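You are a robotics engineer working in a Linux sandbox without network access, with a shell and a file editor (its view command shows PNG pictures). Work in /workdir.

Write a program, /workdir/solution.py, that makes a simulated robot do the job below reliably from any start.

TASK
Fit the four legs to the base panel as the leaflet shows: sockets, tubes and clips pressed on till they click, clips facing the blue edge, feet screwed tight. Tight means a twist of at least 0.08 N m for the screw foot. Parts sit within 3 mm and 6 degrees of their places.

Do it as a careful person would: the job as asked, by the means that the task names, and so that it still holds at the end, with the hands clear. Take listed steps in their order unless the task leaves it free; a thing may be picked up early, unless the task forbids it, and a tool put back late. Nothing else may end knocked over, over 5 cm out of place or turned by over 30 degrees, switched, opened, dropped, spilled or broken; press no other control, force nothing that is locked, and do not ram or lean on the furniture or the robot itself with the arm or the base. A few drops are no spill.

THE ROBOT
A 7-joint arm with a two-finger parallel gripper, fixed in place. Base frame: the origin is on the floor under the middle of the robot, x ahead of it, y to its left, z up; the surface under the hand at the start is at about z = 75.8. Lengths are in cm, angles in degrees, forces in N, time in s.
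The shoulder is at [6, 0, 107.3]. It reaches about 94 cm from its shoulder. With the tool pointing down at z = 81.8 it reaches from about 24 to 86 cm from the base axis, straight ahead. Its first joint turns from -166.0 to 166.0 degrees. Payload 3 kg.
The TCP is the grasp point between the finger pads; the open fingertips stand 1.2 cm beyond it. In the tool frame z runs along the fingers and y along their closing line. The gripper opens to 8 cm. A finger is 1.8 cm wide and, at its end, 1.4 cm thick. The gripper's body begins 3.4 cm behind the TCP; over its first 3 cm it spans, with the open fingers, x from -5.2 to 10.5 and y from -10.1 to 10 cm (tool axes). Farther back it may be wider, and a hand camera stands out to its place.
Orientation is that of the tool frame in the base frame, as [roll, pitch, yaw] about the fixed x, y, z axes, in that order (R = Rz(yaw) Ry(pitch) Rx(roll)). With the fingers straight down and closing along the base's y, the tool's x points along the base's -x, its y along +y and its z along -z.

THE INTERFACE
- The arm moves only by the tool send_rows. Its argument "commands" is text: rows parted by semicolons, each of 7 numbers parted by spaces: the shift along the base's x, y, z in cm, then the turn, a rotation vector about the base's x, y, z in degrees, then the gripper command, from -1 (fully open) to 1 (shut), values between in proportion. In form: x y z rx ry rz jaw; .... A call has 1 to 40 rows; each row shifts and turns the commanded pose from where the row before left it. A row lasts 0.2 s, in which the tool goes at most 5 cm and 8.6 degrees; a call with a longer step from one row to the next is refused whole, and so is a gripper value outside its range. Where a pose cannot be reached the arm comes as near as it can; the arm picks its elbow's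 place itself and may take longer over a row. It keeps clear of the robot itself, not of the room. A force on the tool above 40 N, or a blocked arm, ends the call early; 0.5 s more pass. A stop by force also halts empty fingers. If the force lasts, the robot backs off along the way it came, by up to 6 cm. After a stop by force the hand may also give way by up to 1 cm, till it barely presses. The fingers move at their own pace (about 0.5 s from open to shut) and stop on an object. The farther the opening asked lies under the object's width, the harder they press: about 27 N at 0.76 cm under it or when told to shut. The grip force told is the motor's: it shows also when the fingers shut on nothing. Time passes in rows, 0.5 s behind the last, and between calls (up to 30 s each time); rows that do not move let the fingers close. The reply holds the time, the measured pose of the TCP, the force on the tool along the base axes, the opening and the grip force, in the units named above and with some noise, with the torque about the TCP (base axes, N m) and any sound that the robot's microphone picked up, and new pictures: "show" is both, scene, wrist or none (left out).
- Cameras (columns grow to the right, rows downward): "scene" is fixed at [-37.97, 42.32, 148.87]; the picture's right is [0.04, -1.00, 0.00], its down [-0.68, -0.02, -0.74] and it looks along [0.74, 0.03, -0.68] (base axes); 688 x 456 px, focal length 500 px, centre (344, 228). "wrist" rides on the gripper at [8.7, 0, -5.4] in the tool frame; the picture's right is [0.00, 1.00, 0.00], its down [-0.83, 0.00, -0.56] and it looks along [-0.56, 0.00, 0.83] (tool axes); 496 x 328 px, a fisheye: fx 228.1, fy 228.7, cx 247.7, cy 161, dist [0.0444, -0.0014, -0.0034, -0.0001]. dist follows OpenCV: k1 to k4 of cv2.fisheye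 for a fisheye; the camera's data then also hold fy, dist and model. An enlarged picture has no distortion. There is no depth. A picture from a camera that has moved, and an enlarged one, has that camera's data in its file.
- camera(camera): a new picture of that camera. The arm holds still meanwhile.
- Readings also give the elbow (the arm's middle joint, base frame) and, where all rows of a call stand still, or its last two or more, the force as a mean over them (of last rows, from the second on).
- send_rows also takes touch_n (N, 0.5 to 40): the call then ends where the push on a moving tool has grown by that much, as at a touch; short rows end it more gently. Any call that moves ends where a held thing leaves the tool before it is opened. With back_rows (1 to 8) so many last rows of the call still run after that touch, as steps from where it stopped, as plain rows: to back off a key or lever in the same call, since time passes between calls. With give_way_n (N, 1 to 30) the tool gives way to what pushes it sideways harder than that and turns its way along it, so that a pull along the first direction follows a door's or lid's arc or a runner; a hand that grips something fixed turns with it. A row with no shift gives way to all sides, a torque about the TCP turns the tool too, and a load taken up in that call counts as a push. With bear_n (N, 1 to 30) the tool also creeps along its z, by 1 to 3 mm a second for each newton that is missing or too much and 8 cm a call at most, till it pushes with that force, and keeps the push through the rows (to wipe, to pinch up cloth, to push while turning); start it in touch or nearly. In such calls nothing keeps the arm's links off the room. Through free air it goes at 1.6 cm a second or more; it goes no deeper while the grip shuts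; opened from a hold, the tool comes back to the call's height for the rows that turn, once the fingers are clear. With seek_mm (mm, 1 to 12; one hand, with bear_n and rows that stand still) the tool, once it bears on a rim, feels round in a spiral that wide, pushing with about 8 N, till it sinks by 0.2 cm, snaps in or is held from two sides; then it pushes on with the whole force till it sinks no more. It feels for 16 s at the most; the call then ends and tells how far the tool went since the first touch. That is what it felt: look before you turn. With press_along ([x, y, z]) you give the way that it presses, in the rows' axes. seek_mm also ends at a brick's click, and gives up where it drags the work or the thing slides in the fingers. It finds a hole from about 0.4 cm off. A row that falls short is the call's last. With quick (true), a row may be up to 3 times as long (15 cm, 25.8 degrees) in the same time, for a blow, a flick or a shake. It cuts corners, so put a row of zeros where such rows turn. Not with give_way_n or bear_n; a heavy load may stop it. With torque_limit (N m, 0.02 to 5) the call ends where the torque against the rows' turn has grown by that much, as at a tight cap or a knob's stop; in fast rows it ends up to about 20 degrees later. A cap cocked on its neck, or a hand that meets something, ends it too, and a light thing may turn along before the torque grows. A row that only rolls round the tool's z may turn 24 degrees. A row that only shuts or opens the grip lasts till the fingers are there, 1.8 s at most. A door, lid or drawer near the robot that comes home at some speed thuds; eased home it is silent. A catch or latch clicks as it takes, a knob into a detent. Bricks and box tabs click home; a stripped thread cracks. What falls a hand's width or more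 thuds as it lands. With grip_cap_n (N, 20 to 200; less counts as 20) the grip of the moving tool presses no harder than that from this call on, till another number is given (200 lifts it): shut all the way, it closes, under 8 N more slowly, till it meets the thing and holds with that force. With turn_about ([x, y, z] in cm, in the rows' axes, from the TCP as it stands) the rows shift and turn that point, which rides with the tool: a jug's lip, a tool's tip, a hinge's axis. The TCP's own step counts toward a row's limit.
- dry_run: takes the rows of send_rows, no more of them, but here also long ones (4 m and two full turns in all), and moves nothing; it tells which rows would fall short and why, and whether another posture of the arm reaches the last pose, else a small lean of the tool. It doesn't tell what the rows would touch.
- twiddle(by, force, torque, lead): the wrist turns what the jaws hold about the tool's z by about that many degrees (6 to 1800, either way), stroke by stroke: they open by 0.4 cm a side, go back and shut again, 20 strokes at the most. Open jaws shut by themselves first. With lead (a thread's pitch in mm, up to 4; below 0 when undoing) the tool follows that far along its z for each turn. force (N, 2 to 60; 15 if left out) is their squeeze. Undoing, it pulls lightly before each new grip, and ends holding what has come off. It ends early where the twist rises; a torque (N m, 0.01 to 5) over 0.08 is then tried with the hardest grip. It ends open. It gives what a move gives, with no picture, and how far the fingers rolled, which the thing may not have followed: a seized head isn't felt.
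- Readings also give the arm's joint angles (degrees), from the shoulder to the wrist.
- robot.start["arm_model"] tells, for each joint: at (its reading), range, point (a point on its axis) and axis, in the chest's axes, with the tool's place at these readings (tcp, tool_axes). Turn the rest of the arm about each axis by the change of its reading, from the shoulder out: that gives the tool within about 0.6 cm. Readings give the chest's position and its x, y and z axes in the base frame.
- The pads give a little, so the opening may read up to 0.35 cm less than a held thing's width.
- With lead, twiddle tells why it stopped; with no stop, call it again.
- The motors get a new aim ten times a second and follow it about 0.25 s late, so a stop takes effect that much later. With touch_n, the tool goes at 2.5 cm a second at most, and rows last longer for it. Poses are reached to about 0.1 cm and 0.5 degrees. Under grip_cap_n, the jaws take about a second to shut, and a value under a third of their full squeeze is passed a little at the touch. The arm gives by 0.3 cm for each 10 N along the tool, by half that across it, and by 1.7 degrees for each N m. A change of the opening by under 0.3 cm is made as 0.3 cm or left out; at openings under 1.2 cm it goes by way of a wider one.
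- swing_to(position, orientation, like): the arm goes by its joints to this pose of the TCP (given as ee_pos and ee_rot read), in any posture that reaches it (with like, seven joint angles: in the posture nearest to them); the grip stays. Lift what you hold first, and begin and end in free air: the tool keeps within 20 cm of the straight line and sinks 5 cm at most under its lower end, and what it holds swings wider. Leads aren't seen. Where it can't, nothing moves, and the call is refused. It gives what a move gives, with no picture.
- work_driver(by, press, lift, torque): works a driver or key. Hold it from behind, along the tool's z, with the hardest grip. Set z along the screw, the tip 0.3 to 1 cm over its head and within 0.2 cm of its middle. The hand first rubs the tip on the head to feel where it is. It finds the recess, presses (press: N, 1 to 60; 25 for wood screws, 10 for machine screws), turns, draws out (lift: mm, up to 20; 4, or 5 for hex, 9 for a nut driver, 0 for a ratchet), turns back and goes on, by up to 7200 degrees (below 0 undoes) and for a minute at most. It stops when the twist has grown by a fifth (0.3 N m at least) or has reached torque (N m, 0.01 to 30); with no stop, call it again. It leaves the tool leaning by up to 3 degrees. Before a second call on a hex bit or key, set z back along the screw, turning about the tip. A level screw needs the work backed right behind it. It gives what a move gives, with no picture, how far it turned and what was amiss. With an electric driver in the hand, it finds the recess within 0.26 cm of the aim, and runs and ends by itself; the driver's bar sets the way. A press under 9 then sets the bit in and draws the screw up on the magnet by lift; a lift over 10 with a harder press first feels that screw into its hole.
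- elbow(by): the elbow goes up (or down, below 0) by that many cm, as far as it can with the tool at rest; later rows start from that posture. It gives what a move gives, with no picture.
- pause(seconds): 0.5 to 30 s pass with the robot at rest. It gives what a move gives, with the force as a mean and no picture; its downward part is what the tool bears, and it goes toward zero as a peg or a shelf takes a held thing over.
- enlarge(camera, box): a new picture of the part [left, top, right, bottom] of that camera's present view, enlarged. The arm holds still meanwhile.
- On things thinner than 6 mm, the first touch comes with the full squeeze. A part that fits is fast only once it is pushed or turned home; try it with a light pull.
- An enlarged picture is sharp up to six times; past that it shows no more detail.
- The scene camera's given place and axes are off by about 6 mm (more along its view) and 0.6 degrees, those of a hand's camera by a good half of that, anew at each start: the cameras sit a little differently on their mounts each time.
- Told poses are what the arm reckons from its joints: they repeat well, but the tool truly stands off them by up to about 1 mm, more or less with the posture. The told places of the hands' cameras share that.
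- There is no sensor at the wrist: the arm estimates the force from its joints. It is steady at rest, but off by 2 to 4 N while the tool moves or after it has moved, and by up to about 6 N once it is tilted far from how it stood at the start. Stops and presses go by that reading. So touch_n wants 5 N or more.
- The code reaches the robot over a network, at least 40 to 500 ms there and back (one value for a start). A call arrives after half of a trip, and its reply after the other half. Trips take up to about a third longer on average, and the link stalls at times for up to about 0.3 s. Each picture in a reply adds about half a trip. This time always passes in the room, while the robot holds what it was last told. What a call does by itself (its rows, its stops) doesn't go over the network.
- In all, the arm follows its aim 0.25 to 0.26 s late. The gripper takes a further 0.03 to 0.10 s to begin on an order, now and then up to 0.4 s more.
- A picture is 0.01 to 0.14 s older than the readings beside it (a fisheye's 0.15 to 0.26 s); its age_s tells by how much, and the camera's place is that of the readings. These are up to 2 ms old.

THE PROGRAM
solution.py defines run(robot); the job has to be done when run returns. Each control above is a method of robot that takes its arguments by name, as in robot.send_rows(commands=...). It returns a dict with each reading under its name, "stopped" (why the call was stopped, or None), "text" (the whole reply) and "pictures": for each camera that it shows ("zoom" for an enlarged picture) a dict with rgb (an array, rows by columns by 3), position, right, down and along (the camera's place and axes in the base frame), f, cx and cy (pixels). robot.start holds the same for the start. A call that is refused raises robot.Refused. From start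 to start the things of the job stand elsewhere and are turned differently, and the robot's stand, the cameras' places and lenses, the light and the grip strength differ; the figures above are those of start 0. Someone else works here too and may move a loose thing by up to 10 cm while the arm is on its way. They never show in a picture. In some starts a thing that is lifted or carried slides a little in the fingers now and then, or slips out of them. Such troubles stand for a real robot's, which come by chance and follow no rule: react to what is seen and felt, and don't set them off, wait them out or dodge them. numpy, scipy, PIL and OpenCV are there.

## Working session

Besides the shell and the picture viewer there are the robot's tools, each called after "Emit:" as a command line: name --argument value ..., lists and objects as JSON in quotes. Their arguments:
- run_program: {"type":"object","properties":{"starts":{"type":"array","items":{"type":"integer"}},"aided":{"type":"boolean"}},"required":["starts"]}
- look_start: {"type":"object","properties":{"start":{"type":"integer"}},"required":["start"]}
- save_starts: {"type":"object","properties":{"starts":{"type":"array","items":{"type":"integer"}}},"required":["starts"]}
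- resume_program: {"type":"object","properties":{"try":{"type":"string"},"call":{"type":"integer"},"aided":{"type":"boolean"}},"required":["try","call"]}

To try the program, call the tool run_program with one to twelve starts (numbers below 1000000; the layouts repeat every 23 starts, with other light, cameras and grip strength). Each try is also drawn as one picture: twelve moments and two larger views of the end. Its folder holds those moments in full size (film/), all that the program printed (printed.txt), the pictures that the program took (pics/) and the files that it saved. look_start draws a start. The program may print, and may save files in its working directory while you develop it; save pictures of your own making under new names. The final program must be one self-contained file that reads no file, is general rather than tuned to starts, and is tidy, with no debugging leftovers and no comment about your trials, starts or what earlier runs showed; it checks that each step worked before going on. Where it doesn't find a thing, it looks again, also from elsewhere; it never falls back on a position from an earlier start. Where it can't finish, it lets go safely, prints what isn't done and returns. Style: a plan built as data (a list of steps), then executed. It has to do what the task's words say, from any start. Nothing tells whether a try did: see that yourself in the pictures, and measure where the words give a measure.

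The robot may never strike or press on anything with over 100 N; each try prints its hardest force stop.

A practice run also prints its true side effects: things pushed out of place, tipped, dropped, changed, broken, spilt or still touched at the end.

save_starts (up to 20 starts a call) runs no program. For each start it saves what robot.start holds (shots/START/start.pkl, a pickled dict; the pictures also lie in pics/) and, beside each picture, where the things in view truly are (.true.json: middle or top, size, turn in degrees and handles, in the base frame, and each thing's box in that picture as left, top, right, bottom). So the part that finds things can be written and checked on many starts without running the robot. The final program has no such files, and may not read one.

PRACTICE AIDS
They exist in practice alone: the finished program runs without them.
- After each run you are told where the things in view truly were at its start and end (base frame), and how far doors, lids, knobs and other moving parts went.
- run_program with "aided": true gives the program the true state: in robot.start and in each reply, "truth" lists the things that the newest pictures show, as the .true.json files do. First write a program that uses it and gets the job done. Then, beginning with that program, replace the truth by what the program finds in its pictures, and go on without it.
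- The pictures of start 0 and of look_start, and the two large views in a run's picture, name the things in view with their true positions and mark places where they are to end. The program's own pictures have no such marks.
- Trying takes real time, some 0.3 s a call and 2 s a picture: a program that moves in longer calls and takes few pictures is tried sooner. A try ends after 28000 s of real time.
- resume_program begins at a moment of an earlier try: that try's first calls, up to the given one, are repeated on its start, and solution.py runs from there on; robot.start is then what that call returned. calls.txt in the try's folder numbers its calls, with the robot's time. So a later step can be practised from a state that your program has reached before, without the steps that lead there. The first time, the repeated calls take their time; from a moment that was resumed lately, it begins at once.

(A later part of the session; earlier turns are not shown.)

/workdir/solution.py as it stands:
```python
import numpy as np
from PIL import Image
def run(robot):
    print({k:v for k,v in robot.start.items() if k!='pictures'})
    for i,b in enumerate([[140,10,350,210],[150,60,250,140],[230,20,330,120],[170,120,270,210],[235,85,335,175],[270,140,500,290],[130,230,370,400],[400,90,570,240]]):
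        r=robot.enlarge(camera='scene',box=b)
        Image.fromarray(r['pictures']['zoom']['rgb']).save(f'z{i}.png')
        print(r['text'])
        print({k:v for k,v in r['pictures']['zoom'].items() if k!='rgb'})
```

View /tmp/m0.png

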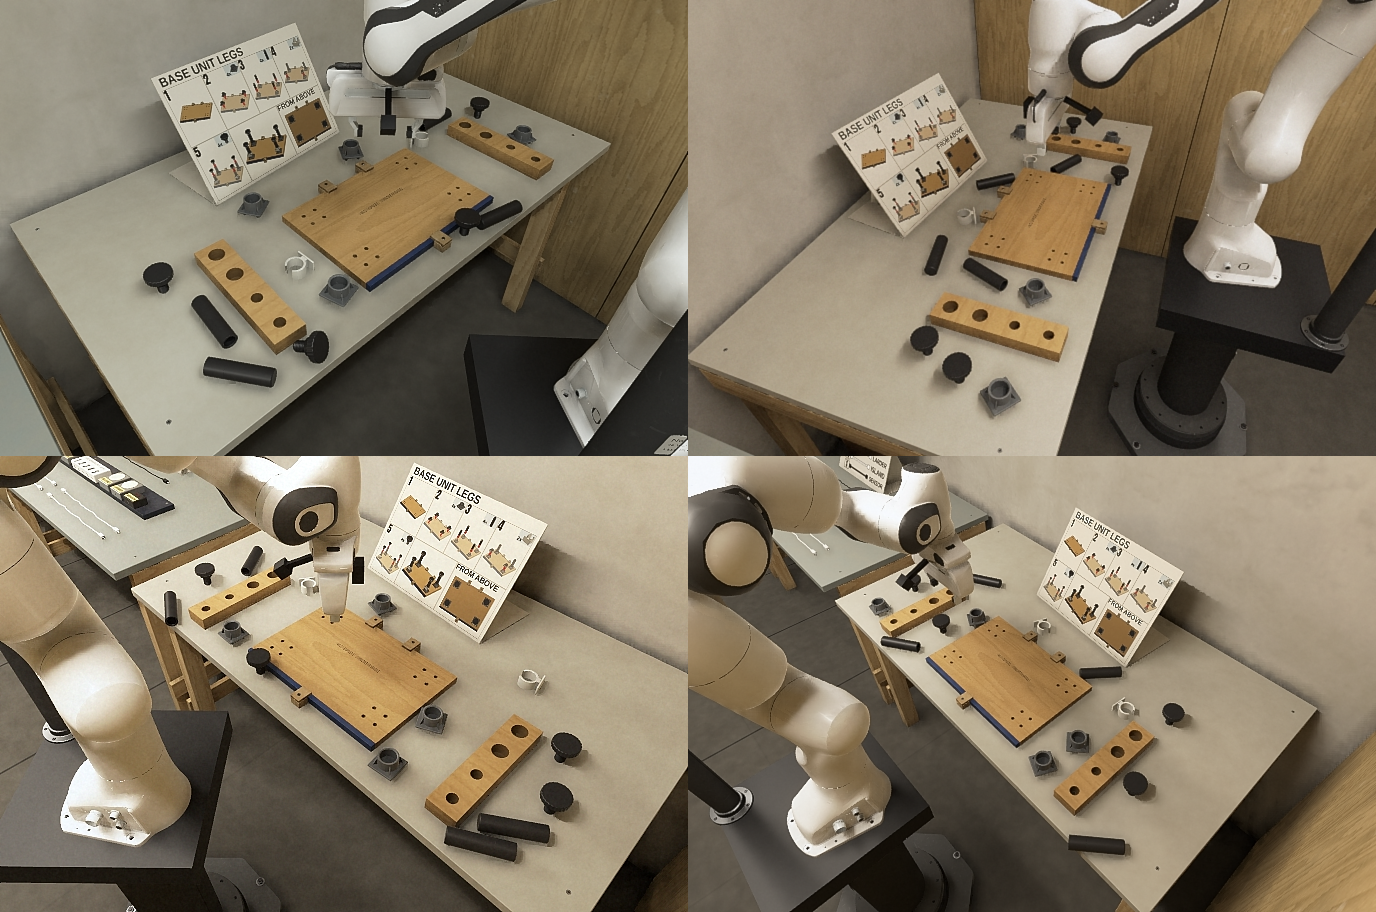

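View /tmp/m4.png

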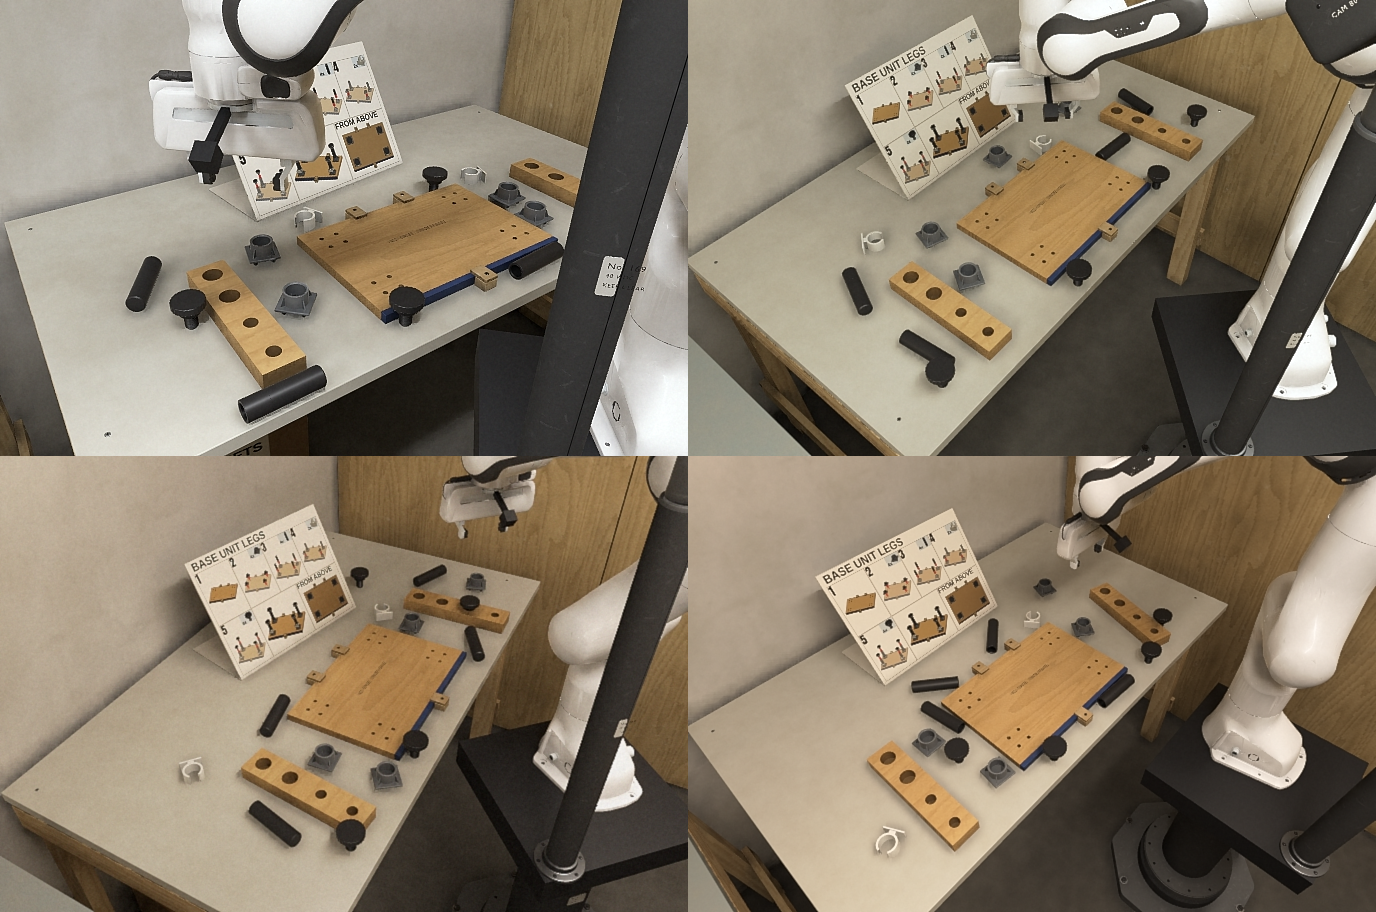

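View /tmp/m8.png

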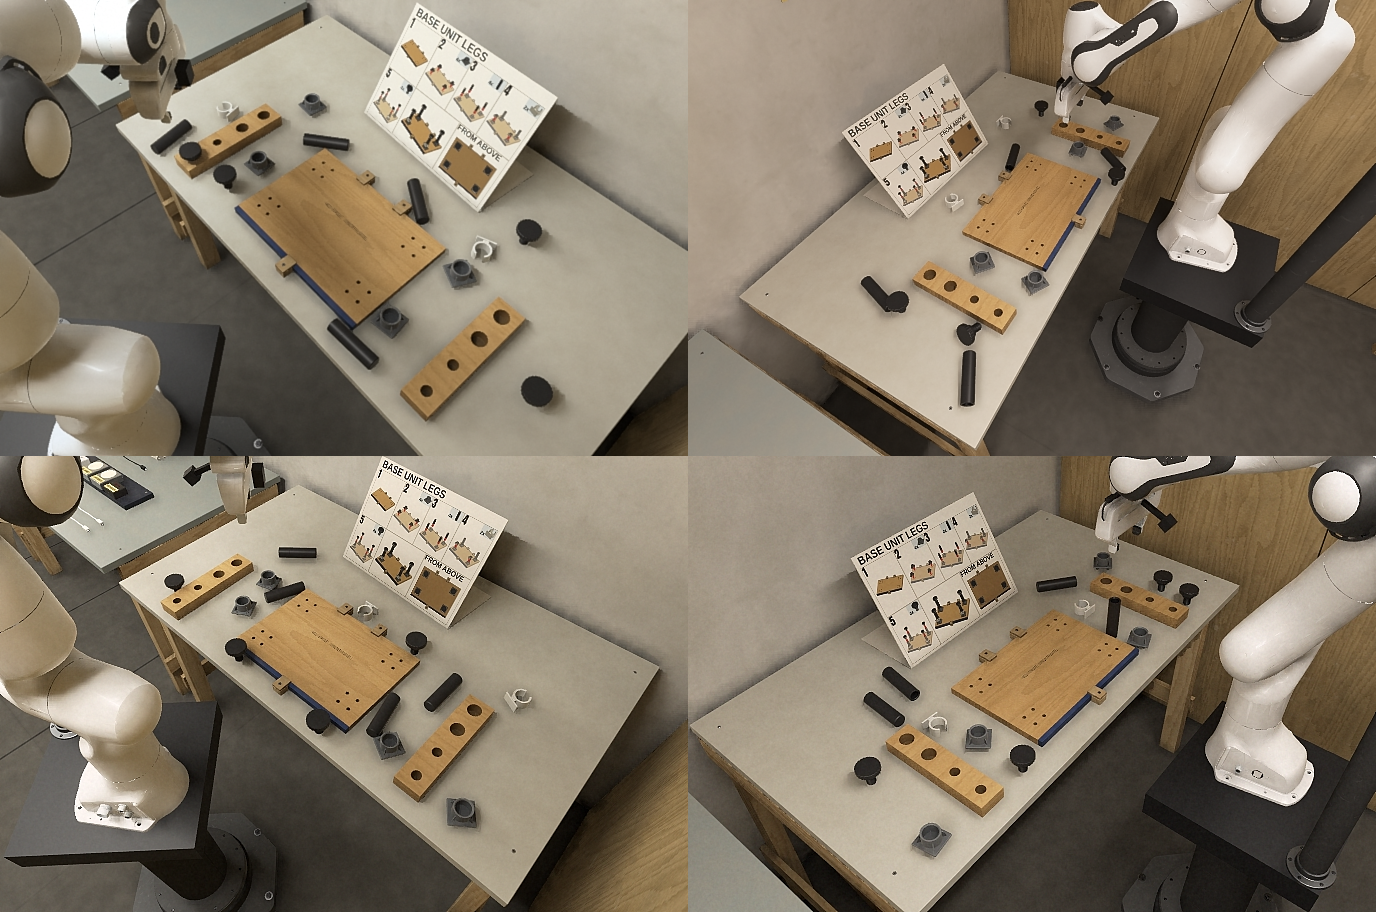

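View /tmp/m12.png

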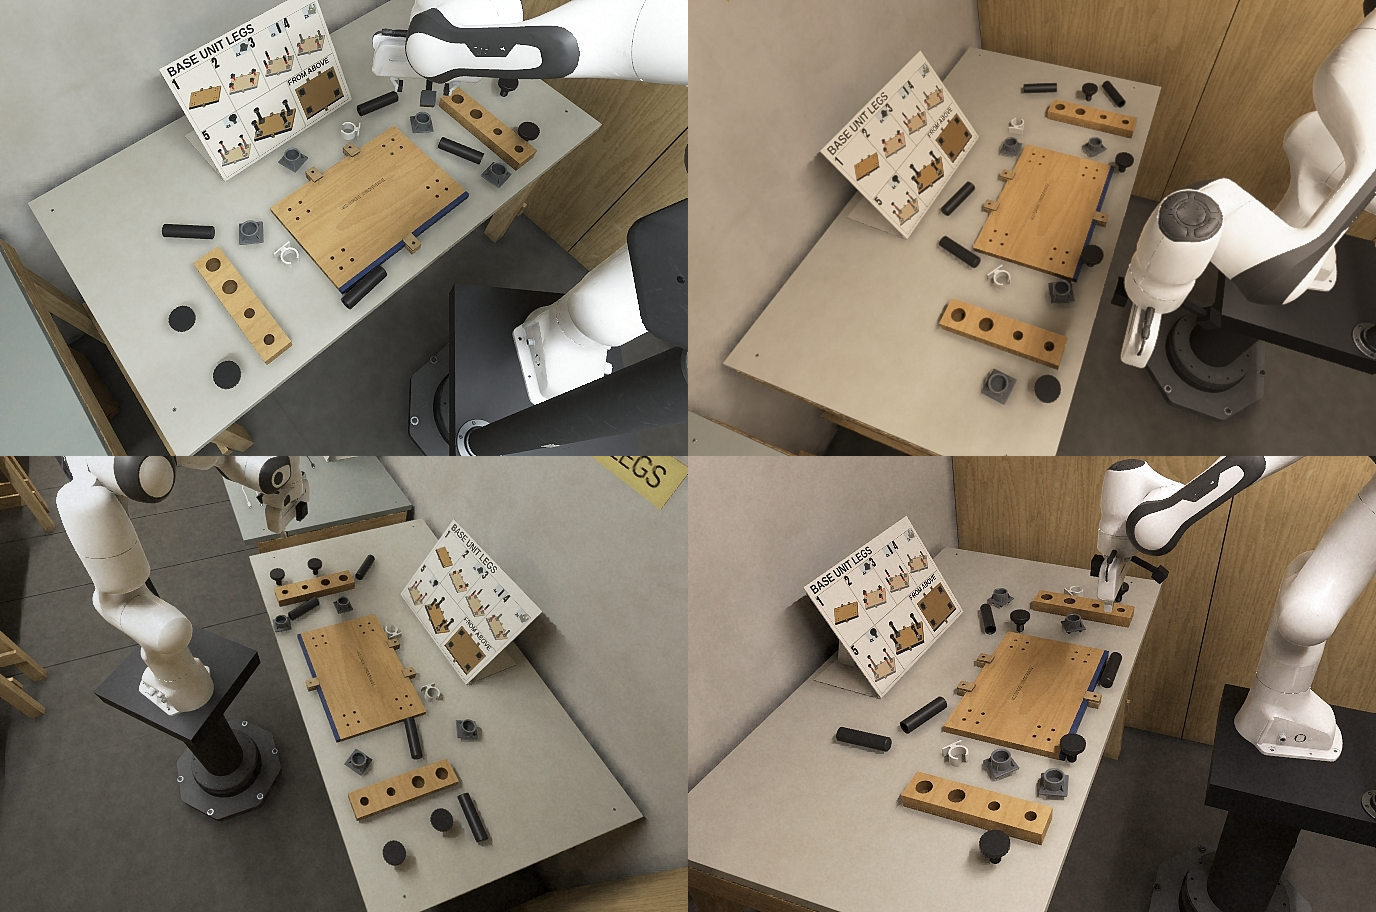

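View /tmp/m16.png

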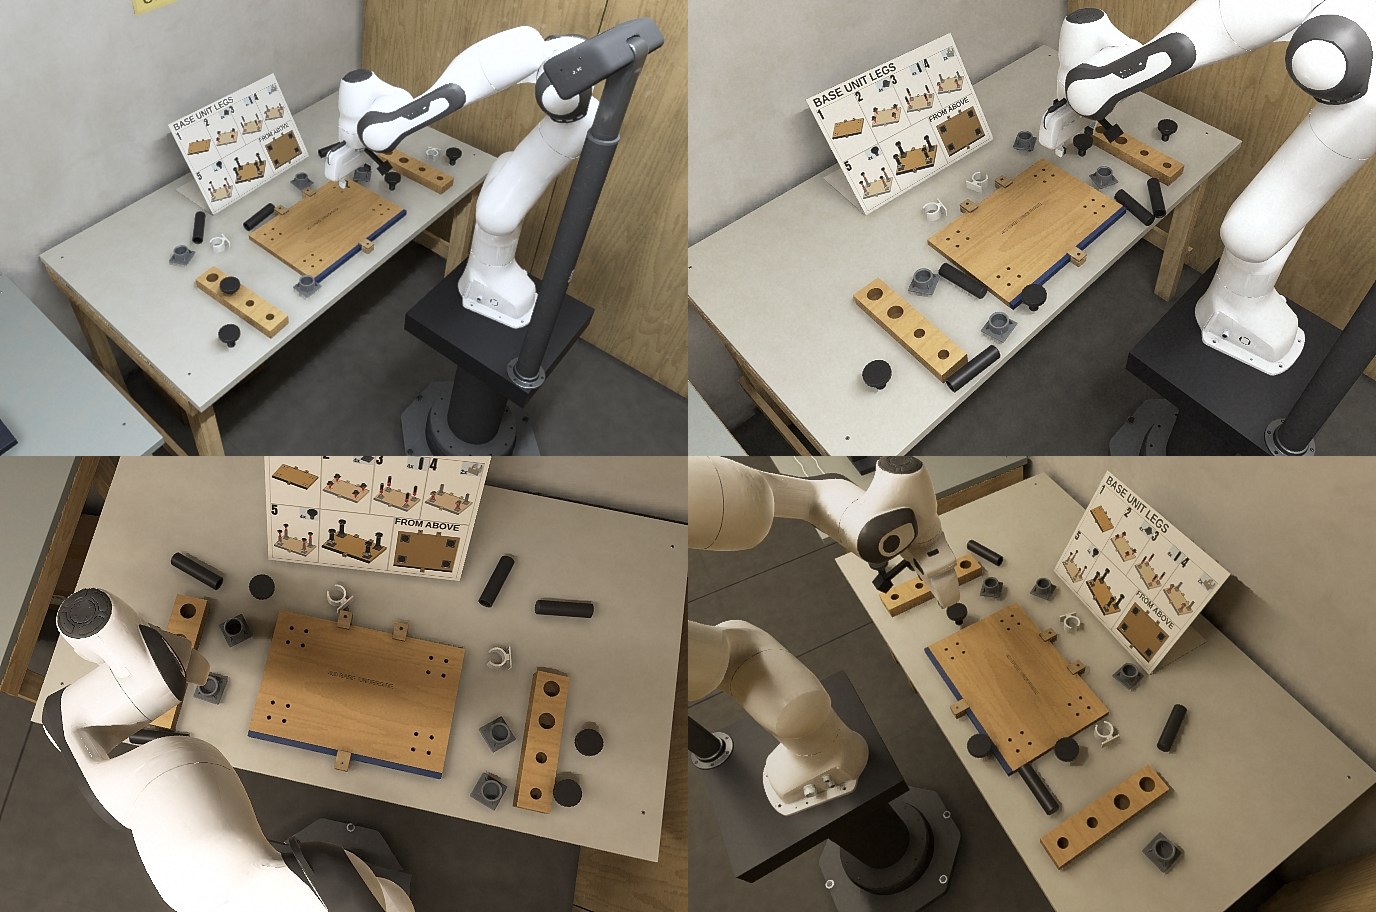

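```bash
mkdir -p /workdir/dev; cd /workdir; cat > dev/x0.py <<'E'
import math, pickle, time
import numpy as np, cv2
from PIL import Image
from scipy.spatial.transform import Rotation as Rot
np.set_printoptions(precision=2, suppress=True, linewidth=160)
def unit(v):
    v=np.asarray(v,float); return v/np.linalg.norm(v)
def rz(a): return Rot.from_euler('z',a,degrees=True).as_matrix()
def rot(ax,a): return Rot.from_rotvec(unit(ax)*np.radians(a)).as_matrix()
def down(xdir):
    "tool down, tool x at heading xdir"
    return rz(xdir)@np.diag([1.,-1,-1])
class X:
    def __init__(s,robot):
        s.r=robot; s.last=robot.start; s.jaw=-1; s.n=0; s.log=[]
    @property
    def p(s): return np.array(s.last['ee_pos'],float)
    @property
    def R(s): return Rot.from_euler('xyz',s.last['ee_rot'],degrees=True).as_matrix()
    def say(s,tag=''):
        l=s.last
        extra=[t for t in l['text'].split('\n') if not t.startswith(('clock','ee_','force:','ft_','gripper_w','grip_f','joint a','elbow','chest'))]
        print(tag,'t',l['clock'],'p',l['ee_pos'],'r',l['ee_rot'],'F',l['force'],'T',l['ft_torque'],'w',l['gripper_width'],l['grip_force'],'q',l['joint angles'],'STOP' if l['stopped'] else '',l['stopped'] or '',extra)
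    def rows(s,rows,tag='',**k):
        s.last=s.r.send_rows(commands=';'.join(' '.join('%.4f'%v for v in r) for r in rows),**k); s.say(tag); return s.last
    def go(s,p=None,R=None,step=4,ang=8,jaw=None,tag='go',hold=0,**k):
        if jaw is not None: s.jaw=jaw
        d=np.zeros(3) if p is None else np.array(p,float)-s.p
        w=np.zeros(3) if R is None else np.degrees(Rot.from_matrix(R@s.R.T).as_rotvec())
        n=max(1,math.ceil(max(np.linalg.norm(d)/step,np.linalg.norm(w)/ang)))
        rows=[[*(d/n),*(w/n),s.jaw]]*n+[[0]*6+[s.jaw]]*hold
        while rows:
            s.rows(rows[:40],tag,**k); rows=rows[40:]
            if s.last['stopped']: break
        return s.last
    def by(s,d,**k): return s.go(s.p+np.array(d),**k)
    def grip(s,w,**k):
        s.jaw=1-w/4; return s.rows([[0]*6+[s.jaw]],'grip',**k)
    def swing(s,p,R,like=None):
        k={} if like is None else {'like':list(like)}
        s.last=s.r.swing_to(position=[float(v) for v in p],orientation=[float(v) for v in Rot.from_matrix(R).as_euler('xyz',degrees=True)],**k); s.say('swing')
    def keep(s,pic,name):
        Image.fromarray(pic['rgb']).save(name+'.png')
        pickle.dump(dict(pic=pic,p=s.p,R=s.R,w=s.last['gripper_width']),open(name+'.pkl','wb')); return pic
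    def cam(s,name,c='wrist'):
        r=s.r.camera(camera=c); s.truth=r.get('truth'); return s.keep(r['pictures'][c],name)
    def zoom(s,name,box,c='wrist'):
        r=s.r.enlarge(camera=c,box=[int(v) for v in box]); return s.keep(r['pictures']['zoom'],name)
    def zoom_at(s,name,P,size,c='wrist'):
        if c=='wrist':
            C=s.p+s.R@[8.7,0,-5.4]; A=s.R@np.array([[0,1,0],[-.827,0,-.562],[-.562,0,.827]]).T
            v=A.T@(np.array(P)-C); th=math.atan2(np.hypot(v[0],v[1]),v[2]); u=228*th*(1+.0444*th*th)*v[:2]/np.hypot(v[0],v[1])+[247.7,161]
            h=228*size/np.linalg.norm(v)/2; W,H=496,328
        else:
            pc=s.r.start['pictures']['scene'] if not hasattr(s,'sc') else s.sc
            v=np.array([pc['right'],pc['down'],pc['along']])@(np.array(P)-pc['position']); u=pc['f']*v[:2]/v[2]+[pc['cx'],pc['cy']]
            h=pc['f']*size/v[2]/2; W,H=688,456
        return s.zoom(name,[max(0,u[0]-h*1.5),max(0,u[1]-h),min(W,u[0]+h*1.5),min(H,u[1]+h)],c)
E
cat > dev/e1.py <<'E'
def run(robot):
    x=X(robot); t0=time.time()
    x.cam('w0'); x.zoom('wz0',[0,0,496,328]); x.zoom('wz1',[124,82,372,246]); x.zoom('wz2',[10,10,200,136])
    def view(name,P,head,dist,size,elev=90):
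        # camera looks at P with given elevation
        R=rot(rz(head)@[0,1,0],-(34.2-(90-elev)))@down(head)
        along=R@[-.562,0,.827]
        p=np.array(P)-dist*along-R@[8.7,0,-5.4]
        x.go(p,R); x.go(p,R)
        x.zoom_at(name,P,size)
    view('panel_top',[47,39,75.8],225,32,36)
    x.cam('panel_raw')
    view('sock_top',[24.1,45.2,76],241,16,8)
    view('sock_side',[24.1,45.2,76],241,20,8,45)
    view('clip_top',[30.2,53.7,75.2],228,16,7)
    view('clip_side',[30.2,53.7,75.2],228,20,7,45)
    view('foot_lie',[11.2,49.7,75.9],267,18,8)
    view('tube_top',[6.1,60.3,75.6],262,20,14)
    view('tube_end',[16.1,67.1,75.6],222,24,10,45)
    view('block',[22.9,62.4,77],223+90,26,22)
    for i,h in enumerate([180,270,225]):
        x.go([20,45,100],down(h)); x.zoom_at(f'hand{i}',[20,45,107],26,'scene')
    print(time.time()-t0)
E
cat dev/x0.py dev/e1.py > solution.py
```

```text
(no output)
```

Emit:
run_program --starts '[0]'

```text
start 0: the program ran to its end; ended at 41 s after 38 calls; force stops 0; side effects: none; picture: runs/003_start0/film.png
truly, at the start (base frame, cm): leg socket middle [24.1, 45.2, 75.9], turned 61.0 degrees; leg socket middle [80.2, -1.1, 75.9], turned -65.0 degrees; leg socket middle [47.9, 65.7, 75.9], turned 77.0 degrees; leg socket middle [71.0, 44.5, 75.9], turned 104.0 degrees; leg tube middle [16.1, 67.1, 75.6], turned 42.0 degrees; leg tube middle [47.5, 11.1, 75.6], turned -146.0 degrees; leg tube middle [6.1, 60.3, 75.6], turned 82.0 degrees; leg tube middle [87.9, 21.5, 75.6], turned -45.0 degrees; kickboard clip middle [30.2, 53.7, 75.2], turned 48.0 degrees; kickboard clip middle [78.0, 26.5, 75.2], turned -180.0 degrees; screw foot middle [23.8, 78.8, 76.6], turned -54.0 degrees; screw foot middle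 [92.4, 8.8, 76.6], turned -131.0 degrees; screw foot middle [11.2, 49.7, 75.9], turned -3.0 degrees; screw foot middle [42.7, 19.1, 76.6], turned -165.0 degrees; drilled block middle [22.9, 62.4, 75.6], turned -47.0 degrees
truly, at the end (base frame, cm): leg socket middle [24.1, 45.2, 75.9], turned 61.0 degrees; leg socket middle [80.2, -1.1, 75.9], turned -65.0 degrees; leg socket middle [47.9, 65.7, 75.9], turned 77.0 degrees; leg socket middle [71.0, 44.5, 75.9], turned 104.0 degrees; leg tube middle [16.1, 67.1, 75.6], turned 42.0 degrees; leg tube middle [47.5, 11.1, 75.6], turned -146.0 degrees; leg tube middle [6.1, 60.3, 75.6], turned 82.0 degrees; leg tube middle [87.9, 21.5, 75.6], turned -45.0 degrees; kickboard clip middle [30.2, 53.7, 75.2], turned 48.0 degrees; kickboard clip middle [78.0, 26.5, 75.2], turned -180.0 degrees; screw foot middle [23.8, 78.8, 76.6], turned -54.0 degrees; screw foot middle [92.4, 8.8, 76.6], turned -131.0 degrees; screw foot middle [11.2, 49.7, 75.9], turned -3.0 degrees; screw foot middle [42.7, 19.1, 76.6], turned -165.0 degrees; drilled block middle [22.9, 62.4, 75.6], turned -47.0 degrees
.5, 31.7]   ["joints allow a turn about the tool's z of: [130.0, -270.0]"]
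go t 19.3 p [11.48, 53.78, 84.64] r [179.9, -34.5, -92.6] F [0.9, 0.3, 0.3] T [0.14, 0.07, -0.08] w 7.99 0.1 q [70.6, 37.7, 16.4, 98.1, -10.4, 80.5, 4.4]   ["joints allow a turn about the tool's z of: [140.0, -240.0]"]
go t 20.1 p [11.44, 53.88, 84.54] r [179.8, -34.0, -93.2] F [0.6, -0.4, 1.7] T [0.18, 0.0, -0.09] w 7.99 0.0 q [70.4, 37.6, 16.4, 98.3, -10.0, 79.8, 4.7]   ["joints allow a turn about the tool's z of: [140.0, -240.0]"]
go t 21.8 p [6.6, 64.48, 86.26] r [-179.9, -34.1, -97.7] F [0.0, -1.2, 0.3] T [0.2, -0.14, 0.03] w 7.99 0.0 q [78.6, 56.9, 16.5, 61.1, -8.4, 97.4, 11.2]   ["joints allow a turn about the tool's z of: [120.0, -230.0]"]
go t 22.6 p [6.72, 64.39, 86.27] r [-180.0, -34.1, -98.2] F [-0.2, -1.5, 1.1] T [0.24, -0.02, 0.1] w 7.99 0.0 q [78.3, 56.5, 16.5, 61.8, -8.2, 97.1, 11.5]   ["joints allow a turn about the tool's z of: [120.0, -230.0]"]
go t 25.3 p [10.53, 62.22, 88.86] r [-179.8, 10.5, -137.9] F [1.6, 0.1, 0.9] T [0.11, 0.2, 0.0] w 7.99 0.1 q [81.6, 24.2, 5.2, 116.4, -17.7, 33.3, 58.4]   ["joints allow a turn about the tool's z of: [80.0, -290.0]"]
go t 26.1 p [10.61, 62.07, 88.9] r [179.8, 10.9, -138.0] F [0.7, -0.1, -0.2] T [0.03, 0.24, 0.05] w 7.99 0.0 q [81.5, 23.8, 5.1, 117.1, -17.9, 32.4, 58.6]   ["joints allow a turn about the tool's z of: [80.0, -290.0]"]
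go t 29.7 p [20.05, 65.44, 93.54] r [-179.9, -34.1, -47.0] F [0.7, 0.3, 0.6] T [-0.12, 0.1, 0.0] w 7.99 0.0 q [75.8, 45.6, 14.2, 71.1, -33.5, 91.0, -37.5]   ["joints allow a turn about the tool's z of: [170.0, -180.0]"]
go t 30.5 p [20.14, 65.48, 93.69] r [-179.8, -34.0, -47.1] F [0.1, 0.7, 0.9] T [-0.02, 0.1, -0.06] w 7.99 0.1 q [75.7, 45.6, 14.2, 70.9, -33.4, 91.1, -37.6]   ["joints allow a turn about the tool's z of: [170.0, -180.0]"]
go t 34.9 p [19.93, 45.03, 99.94] r [179.8, 0.0, 180.0] F [-0.4, 1.3, 1.1] T [-0.1, -0.16, 0.04] w 7.99 0.0 q [66.6, -7.7, 6.2, 138.9, 1.2, 48.6, 71.9]   ["joints allow a turn about the tool's z of: [50.0, -280.0]"]
go t 38.2 p [20.07, 45.06, 100.04] r [-179.8, -0.2, -89.8] F [-0.4, 0.3, 0.2] T [0.06, -0.06, 0.0] w 7.99 0.0 q [70.0, -7.6, 2.7, 138.5, 0.1, 49.2, -17.6]   ["joints allow a turn about the tool's z of: [140.0, -190.0]"]
go t 40.4 p [19.98, 45.05, 99.96] r [180.0, 0.2, -135.4] F [0.0, 0.7, -0.6] T [-0.02, 0.01, 0.07] w 7.99 0.0 q [66.0, -7.7, 6.8, 138.8, 1.1, 48.6, 27.3]   ["joints allow a turn about the tool's z of: [90.0, -240.0]"]
28.45664691925049
```

```bash
cd /workdir; ls runs; cut -c1-260 runs/*/printed.txt | tail -28
```

```text
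002_start0
003_start0
2.99 times; it has an f, cx and cy of its own
{'position': array([-37.97,  42.32, 148.87]), 'right': array([ 0.0366, -0.9993,  0.    ]), 'down': array([-0.6755, -0.0247, -0.737 ]), 'along': array([ 0.7365,  0.027 , -0.6759]), 'f': 1495.5, 'cx': 221.4, 'cy': 266.9, 'age_s': 0.05}
2.68 times; it has an f, cx and cy of its own
{'position': array([-37.97,  42.32, 148.87]), 'right': array([ 0.0366, -0.9993,  0.    ]), 'down': array([-0.6755, -0.0247, -0.737 ]), 'along': array([ 0.7365,  0.027 , -0.6759]), 'f': 1341.0, 'cx': 596.1, 'cy': -5.4, 'age_s': 0.041}
3.04 times; it has an f, cx and cy of its own
{'position': array([-37.97,  42.32, 148.87]), 'right': array([ 0.0366, -0.9993,  0.    ]), 'down': array([-0.6755, -0.0247, -0.737 ]), 'along': array([ 0.7365,  0.027 , -0.6759]), 'f': 1519.8, 'cx': -84.6, 'cy': 419.5, 'age_s': 0.068}
go t 3.3 p [49.95, 41.9, 98.51] r [179.7, -34.0, -134.8] F [-1.9, -1.0, 0.3] T [0.22, -0.19, -0.16] w 7.99 0.0 q [41.9, 38.9, 2.8, 72.3, -1.8, 102.9, -0.4]   ["joints allow a turn about the tool's z of: [130.0, -230.0]"]
go t 4.1 p [49.94, 41.98, 98.3] r [-179.7, -34.4, -135.2] F [-0.9, -0.4, 0.0] T [0.13, -0.16, 0.0] w 7.99 0.1 q [42.1, 39.4, 2.7, 71.8, -2.1, 103.3, 0.0]   ["joints allow a turn about the tool's z of: [130.0, -230.0]"]
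go t 7.0 p [26.13, 48.84, 82.68] r [-179.9, -34.2, -118.9] F [-0.3, -1.5, 1.1] T [0.23, -0.12, -0.08] w 7.99 0.1 q [55.6, 37.1, 12.3, 101.8, -3.8, 75.9, 8.7]   ["joints allow a turn about the tool's z of: [120.0, -250.0]"]
go t 7.8 p [26.09, 48.84, 82.67] r [179.9, -34.2, -118.9] F [-0.3, -2.0, 1.4] T [0.36, -0.12, -0.14] w 7.99 0.0 q [55.5, 37.0, 12.3, 101.9, -3.7, 75.8, 8.7]   ["joints allow a turn about the tool's z of: [120.0, -250.0]"]
go t 9.9 p [21.85, 41.25, 86.44] r [179.9, 10.8, -119.2] F [1.6, 1.2, -1.2] T [0.02, 0.15, 0.01] w 7.99 0.1 q [56.9, 4.3, 10.5, 155.2, -10.9, 10.0, 17.1]   ["joints allow a turn about the tool's z of: [110.0, -270.0]"]
go t 10.7 p [21.95, 41.15, 86.45] r [179.8, 10.7, -119.3] F [0.5, 1.6, -1.3] T [-0.05, 0.16, 0.03] w 7.99 0.1 q [56.6, 4.2, 10.7, 155.2, -10.2, 10.2, 16.3]   ["joints allow a turn about the tool's z of: [110.0, -270.0]"]
go t 12.9 p [32.99, 56.88, 81.85] r [179.6, -34.2, -131.6] F [-0.8, -1.1, 1.5] T [0.27, -0.17, -0.21] w 7.99 0.1 q [55.2, 55.1, 10.1, 70.1, 0.6, 88.4, 15.1]   ["joints allow a turn about the tool's z of: [110.0, -240.0]"]
go t 13.7 p [32.98, 56.73, 81.8] r [-179.5, -34.2, -132.1] F [-1.3, -1.3, 1.3] T [0.31, -0.09, -0.06] w 7.99 0.1 q [55.5, 54.9, 9.9, 70.4, 0.2, 88.3, 15.5]   ["joints allow a turn about the tool's z of: [110.0, -240.0]"]
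go t 15.9 p [27.13, 50.29, 85.75] r [180.0, 11.1, -131.8] F [0.2, 0.5, 0.2] T [-0.03, 0.03, 0.11] w 7.99 0.0 q [62.8, 17.6, 3.6, 135.1, -15.1, 17.3, 32.0]   ["joints allow a turn about the tool's z of: [130.0, -270.0]"]
go t 16.7 p [27.13, 50.3, 85.53] r [179.7, 10.7, -132.3] F [0.0, 0.6, -0.5] T [0.0, 0.03, 0.11] w 7.99 0.0 q [62.4, 17.9, 4.0, 134.9, -14.4, 17.5, 31.7]   ["joints allow a turn about the tool's z of: [130.0, -270.0]"]
go t 19.3 p [11.48, 53.78, 84.64] r [179.9, -34.5, -92.6] F [0.9, 0.3, 0.3] T [0.14, 0.07, -0.08] w 7.99 0.1 q [70.6, 37.7, 16.4, 98.1, -10.4, 80.5, 4.4]   ["joints allow a turn about the tool's z of: [140.0, -240.0]"]
go t 20.1 p [11.44, 53.88, 84.54] r [179.8, -34.0, -93.2] F [0.6, -0.4, 1.7] T [0.18, 0.0, -0.09] w 7.99 0.0 q [70.4, 37.6, 16.4, 98.3, -10.0, 79.8, 4.7]   ["joints allow a turn about the tool's z of: [140.0, -240.0]"]
go t 21.8 p [6.6, 64.48, 86.26] r [-179.9, -34.1, -97.7] F [0.0, -1.2, 0.3] T [0.2, -0.14, 0.03] w 7.99 0.0 q [78.6, 56.9, 16.5, 61.1, -8.4, 97.4, 11.2]   ["joints allow a turn about the tool's z of: [120.0, -230.0]"]
go t 22.6 p [6.72, 64.39, 86.27] r [-180.0, -34.1, -98.2] F [-0.2, -1.5, 1.1] T [0.24, -0.02, 0.1] w 7.99 0.0 q [78.3, 56.5, 16.5, 61.8, -8.2, 97.1, 11.5]   ["joints allow a turn about the tool's z of: [120.0, -230.0]"]
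go t 25.3 p [10.53, 62.22, 88.86] r [-179.8, 10.5, -137.9] F [1.6, 0.1, 0.9] T [0.11, 0.2, 0.0] w 7.99 0.1 q [81.6, 24.2, 5.2, 116.4, -17.7, 33.3, 58.4]   ["joints allow a turn about the tool's z of: [80.0, -290.0]"]
go t 26.1 p [10.61, 62.07, 88.9] r [179.8, 10.9, -138.0] F [0.7, -0.1, -0.2] T [0.03, 0.24, 0.05] w 7.99 0.0 q [81.5, 23.8, 5.1, 117.1, -17.9, 32.4, 58.6]   ["joints allow a turn about the tool's z of: [80.0, -290.0]"]
go t 29.7 p [20.05, 65.44, 93.54] r [-179.9, -34.1, -47.0] F [0.7, 0.3, 0.6] T [-0.12, 0.1, 0.0] w 7.99 0.0 q [75.8, 45.6, 14.2, 71.1, -33.5, 91.0, -37.5]   ["joints allow a turn about the tool's z of: [170.0, -180.0]"]
go t 30.5 p [20.14, 65.48, 93.69] r [-179.8, -34.0, -47.1] F [0.1, 0.7, 0.9] T [-0.02, 0.1, -0.06] w 7.99 0.1 q [75.7, 45.6, 14.2, 70.9, -33.4, 91.1, -37.6]   ["joints allow a turn about the tool's z of: [170.0, -180.0]"]
go t 34.9 p [19.93, 45.03, 99.94] r [179.8, 0.0, 180.0] F [-0.4, 1.3, 1.1] T [-0.1, -0.16, 0.04] w 7.99 0.0 q [66.6, -7.7, 6.2, 138.9, 1.2, 48.6, 71.9]   ["joints allow a turn about the tool's z of: [50.0, -280.0]"]
go t 38.2 p [20.07, 45.06, 100.04] r [-179.8, -0.2, -89.8] F [-0.4, 0.3, 0.2] T [0.06, -0.06, 0.0] w 7.99 0.0 q [70.0, -7.6, 2.7, 138.5, 0.1, 49.2, -17.6]   ["joints allow a turn about the tool's z of: [140.0, -190.0]"]
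go t 40.4 p [19.98, 45.05, 99.96] r [180.0, 0.2, -135.4] F [0.0, 0.7, -0.6] T [-0.02, 0.01, 0.07] w 7.99 0.0 q [66.0, -7.7, 6.8, 138.8, 1.1, 48.6, 27.3]   ["joints allow a turn about the tool's z of: [90.0, -240.0]"]
28.45664691925049
```

```bash
cd /workdir; cat > dev/mont.py <<'E'
import sys
from PIL import Image
out=sys.argv[1]; cols=int(sys.argv[2]); fs=sys.argv[3:]
ims=[Image.open(f).convert('RGB') for f in fs]
w=max(i.width for i in ims); h=max(i.height for i in ims)
M=Image.new('RGB',(w*cols,h*((len(ims)+cols-1)//cols)))
for k,i in enumerate(ims): M.paste(i,(w*(k%cols),h*(k//cols)))
M.save(out); print(M.size,[i.size for i in ims])
E
cd runs/003_start0; python3 ../../dev/mont.py /tmp/a.png 3 w0.png wz0.png wz1.png sock_top.png sock_side.png clip_top.png clip_side.png foot_lie.png tube_top.png tube_end.png block.png panel_top.png;  python3 ../../dev/mont.py /tmp/b.png 2 hand?.png
```

```text
(1488, 1984) [(496, 328), (496, 496), (496, 496), (496, 496), (496, 496), (496, 496), (496, 496), (496, 496), (496, 496), (496, 496), (496, 496), (496, 496)]
(1376, 912) [(688, 456), (688, 456), (688, 456)]
```

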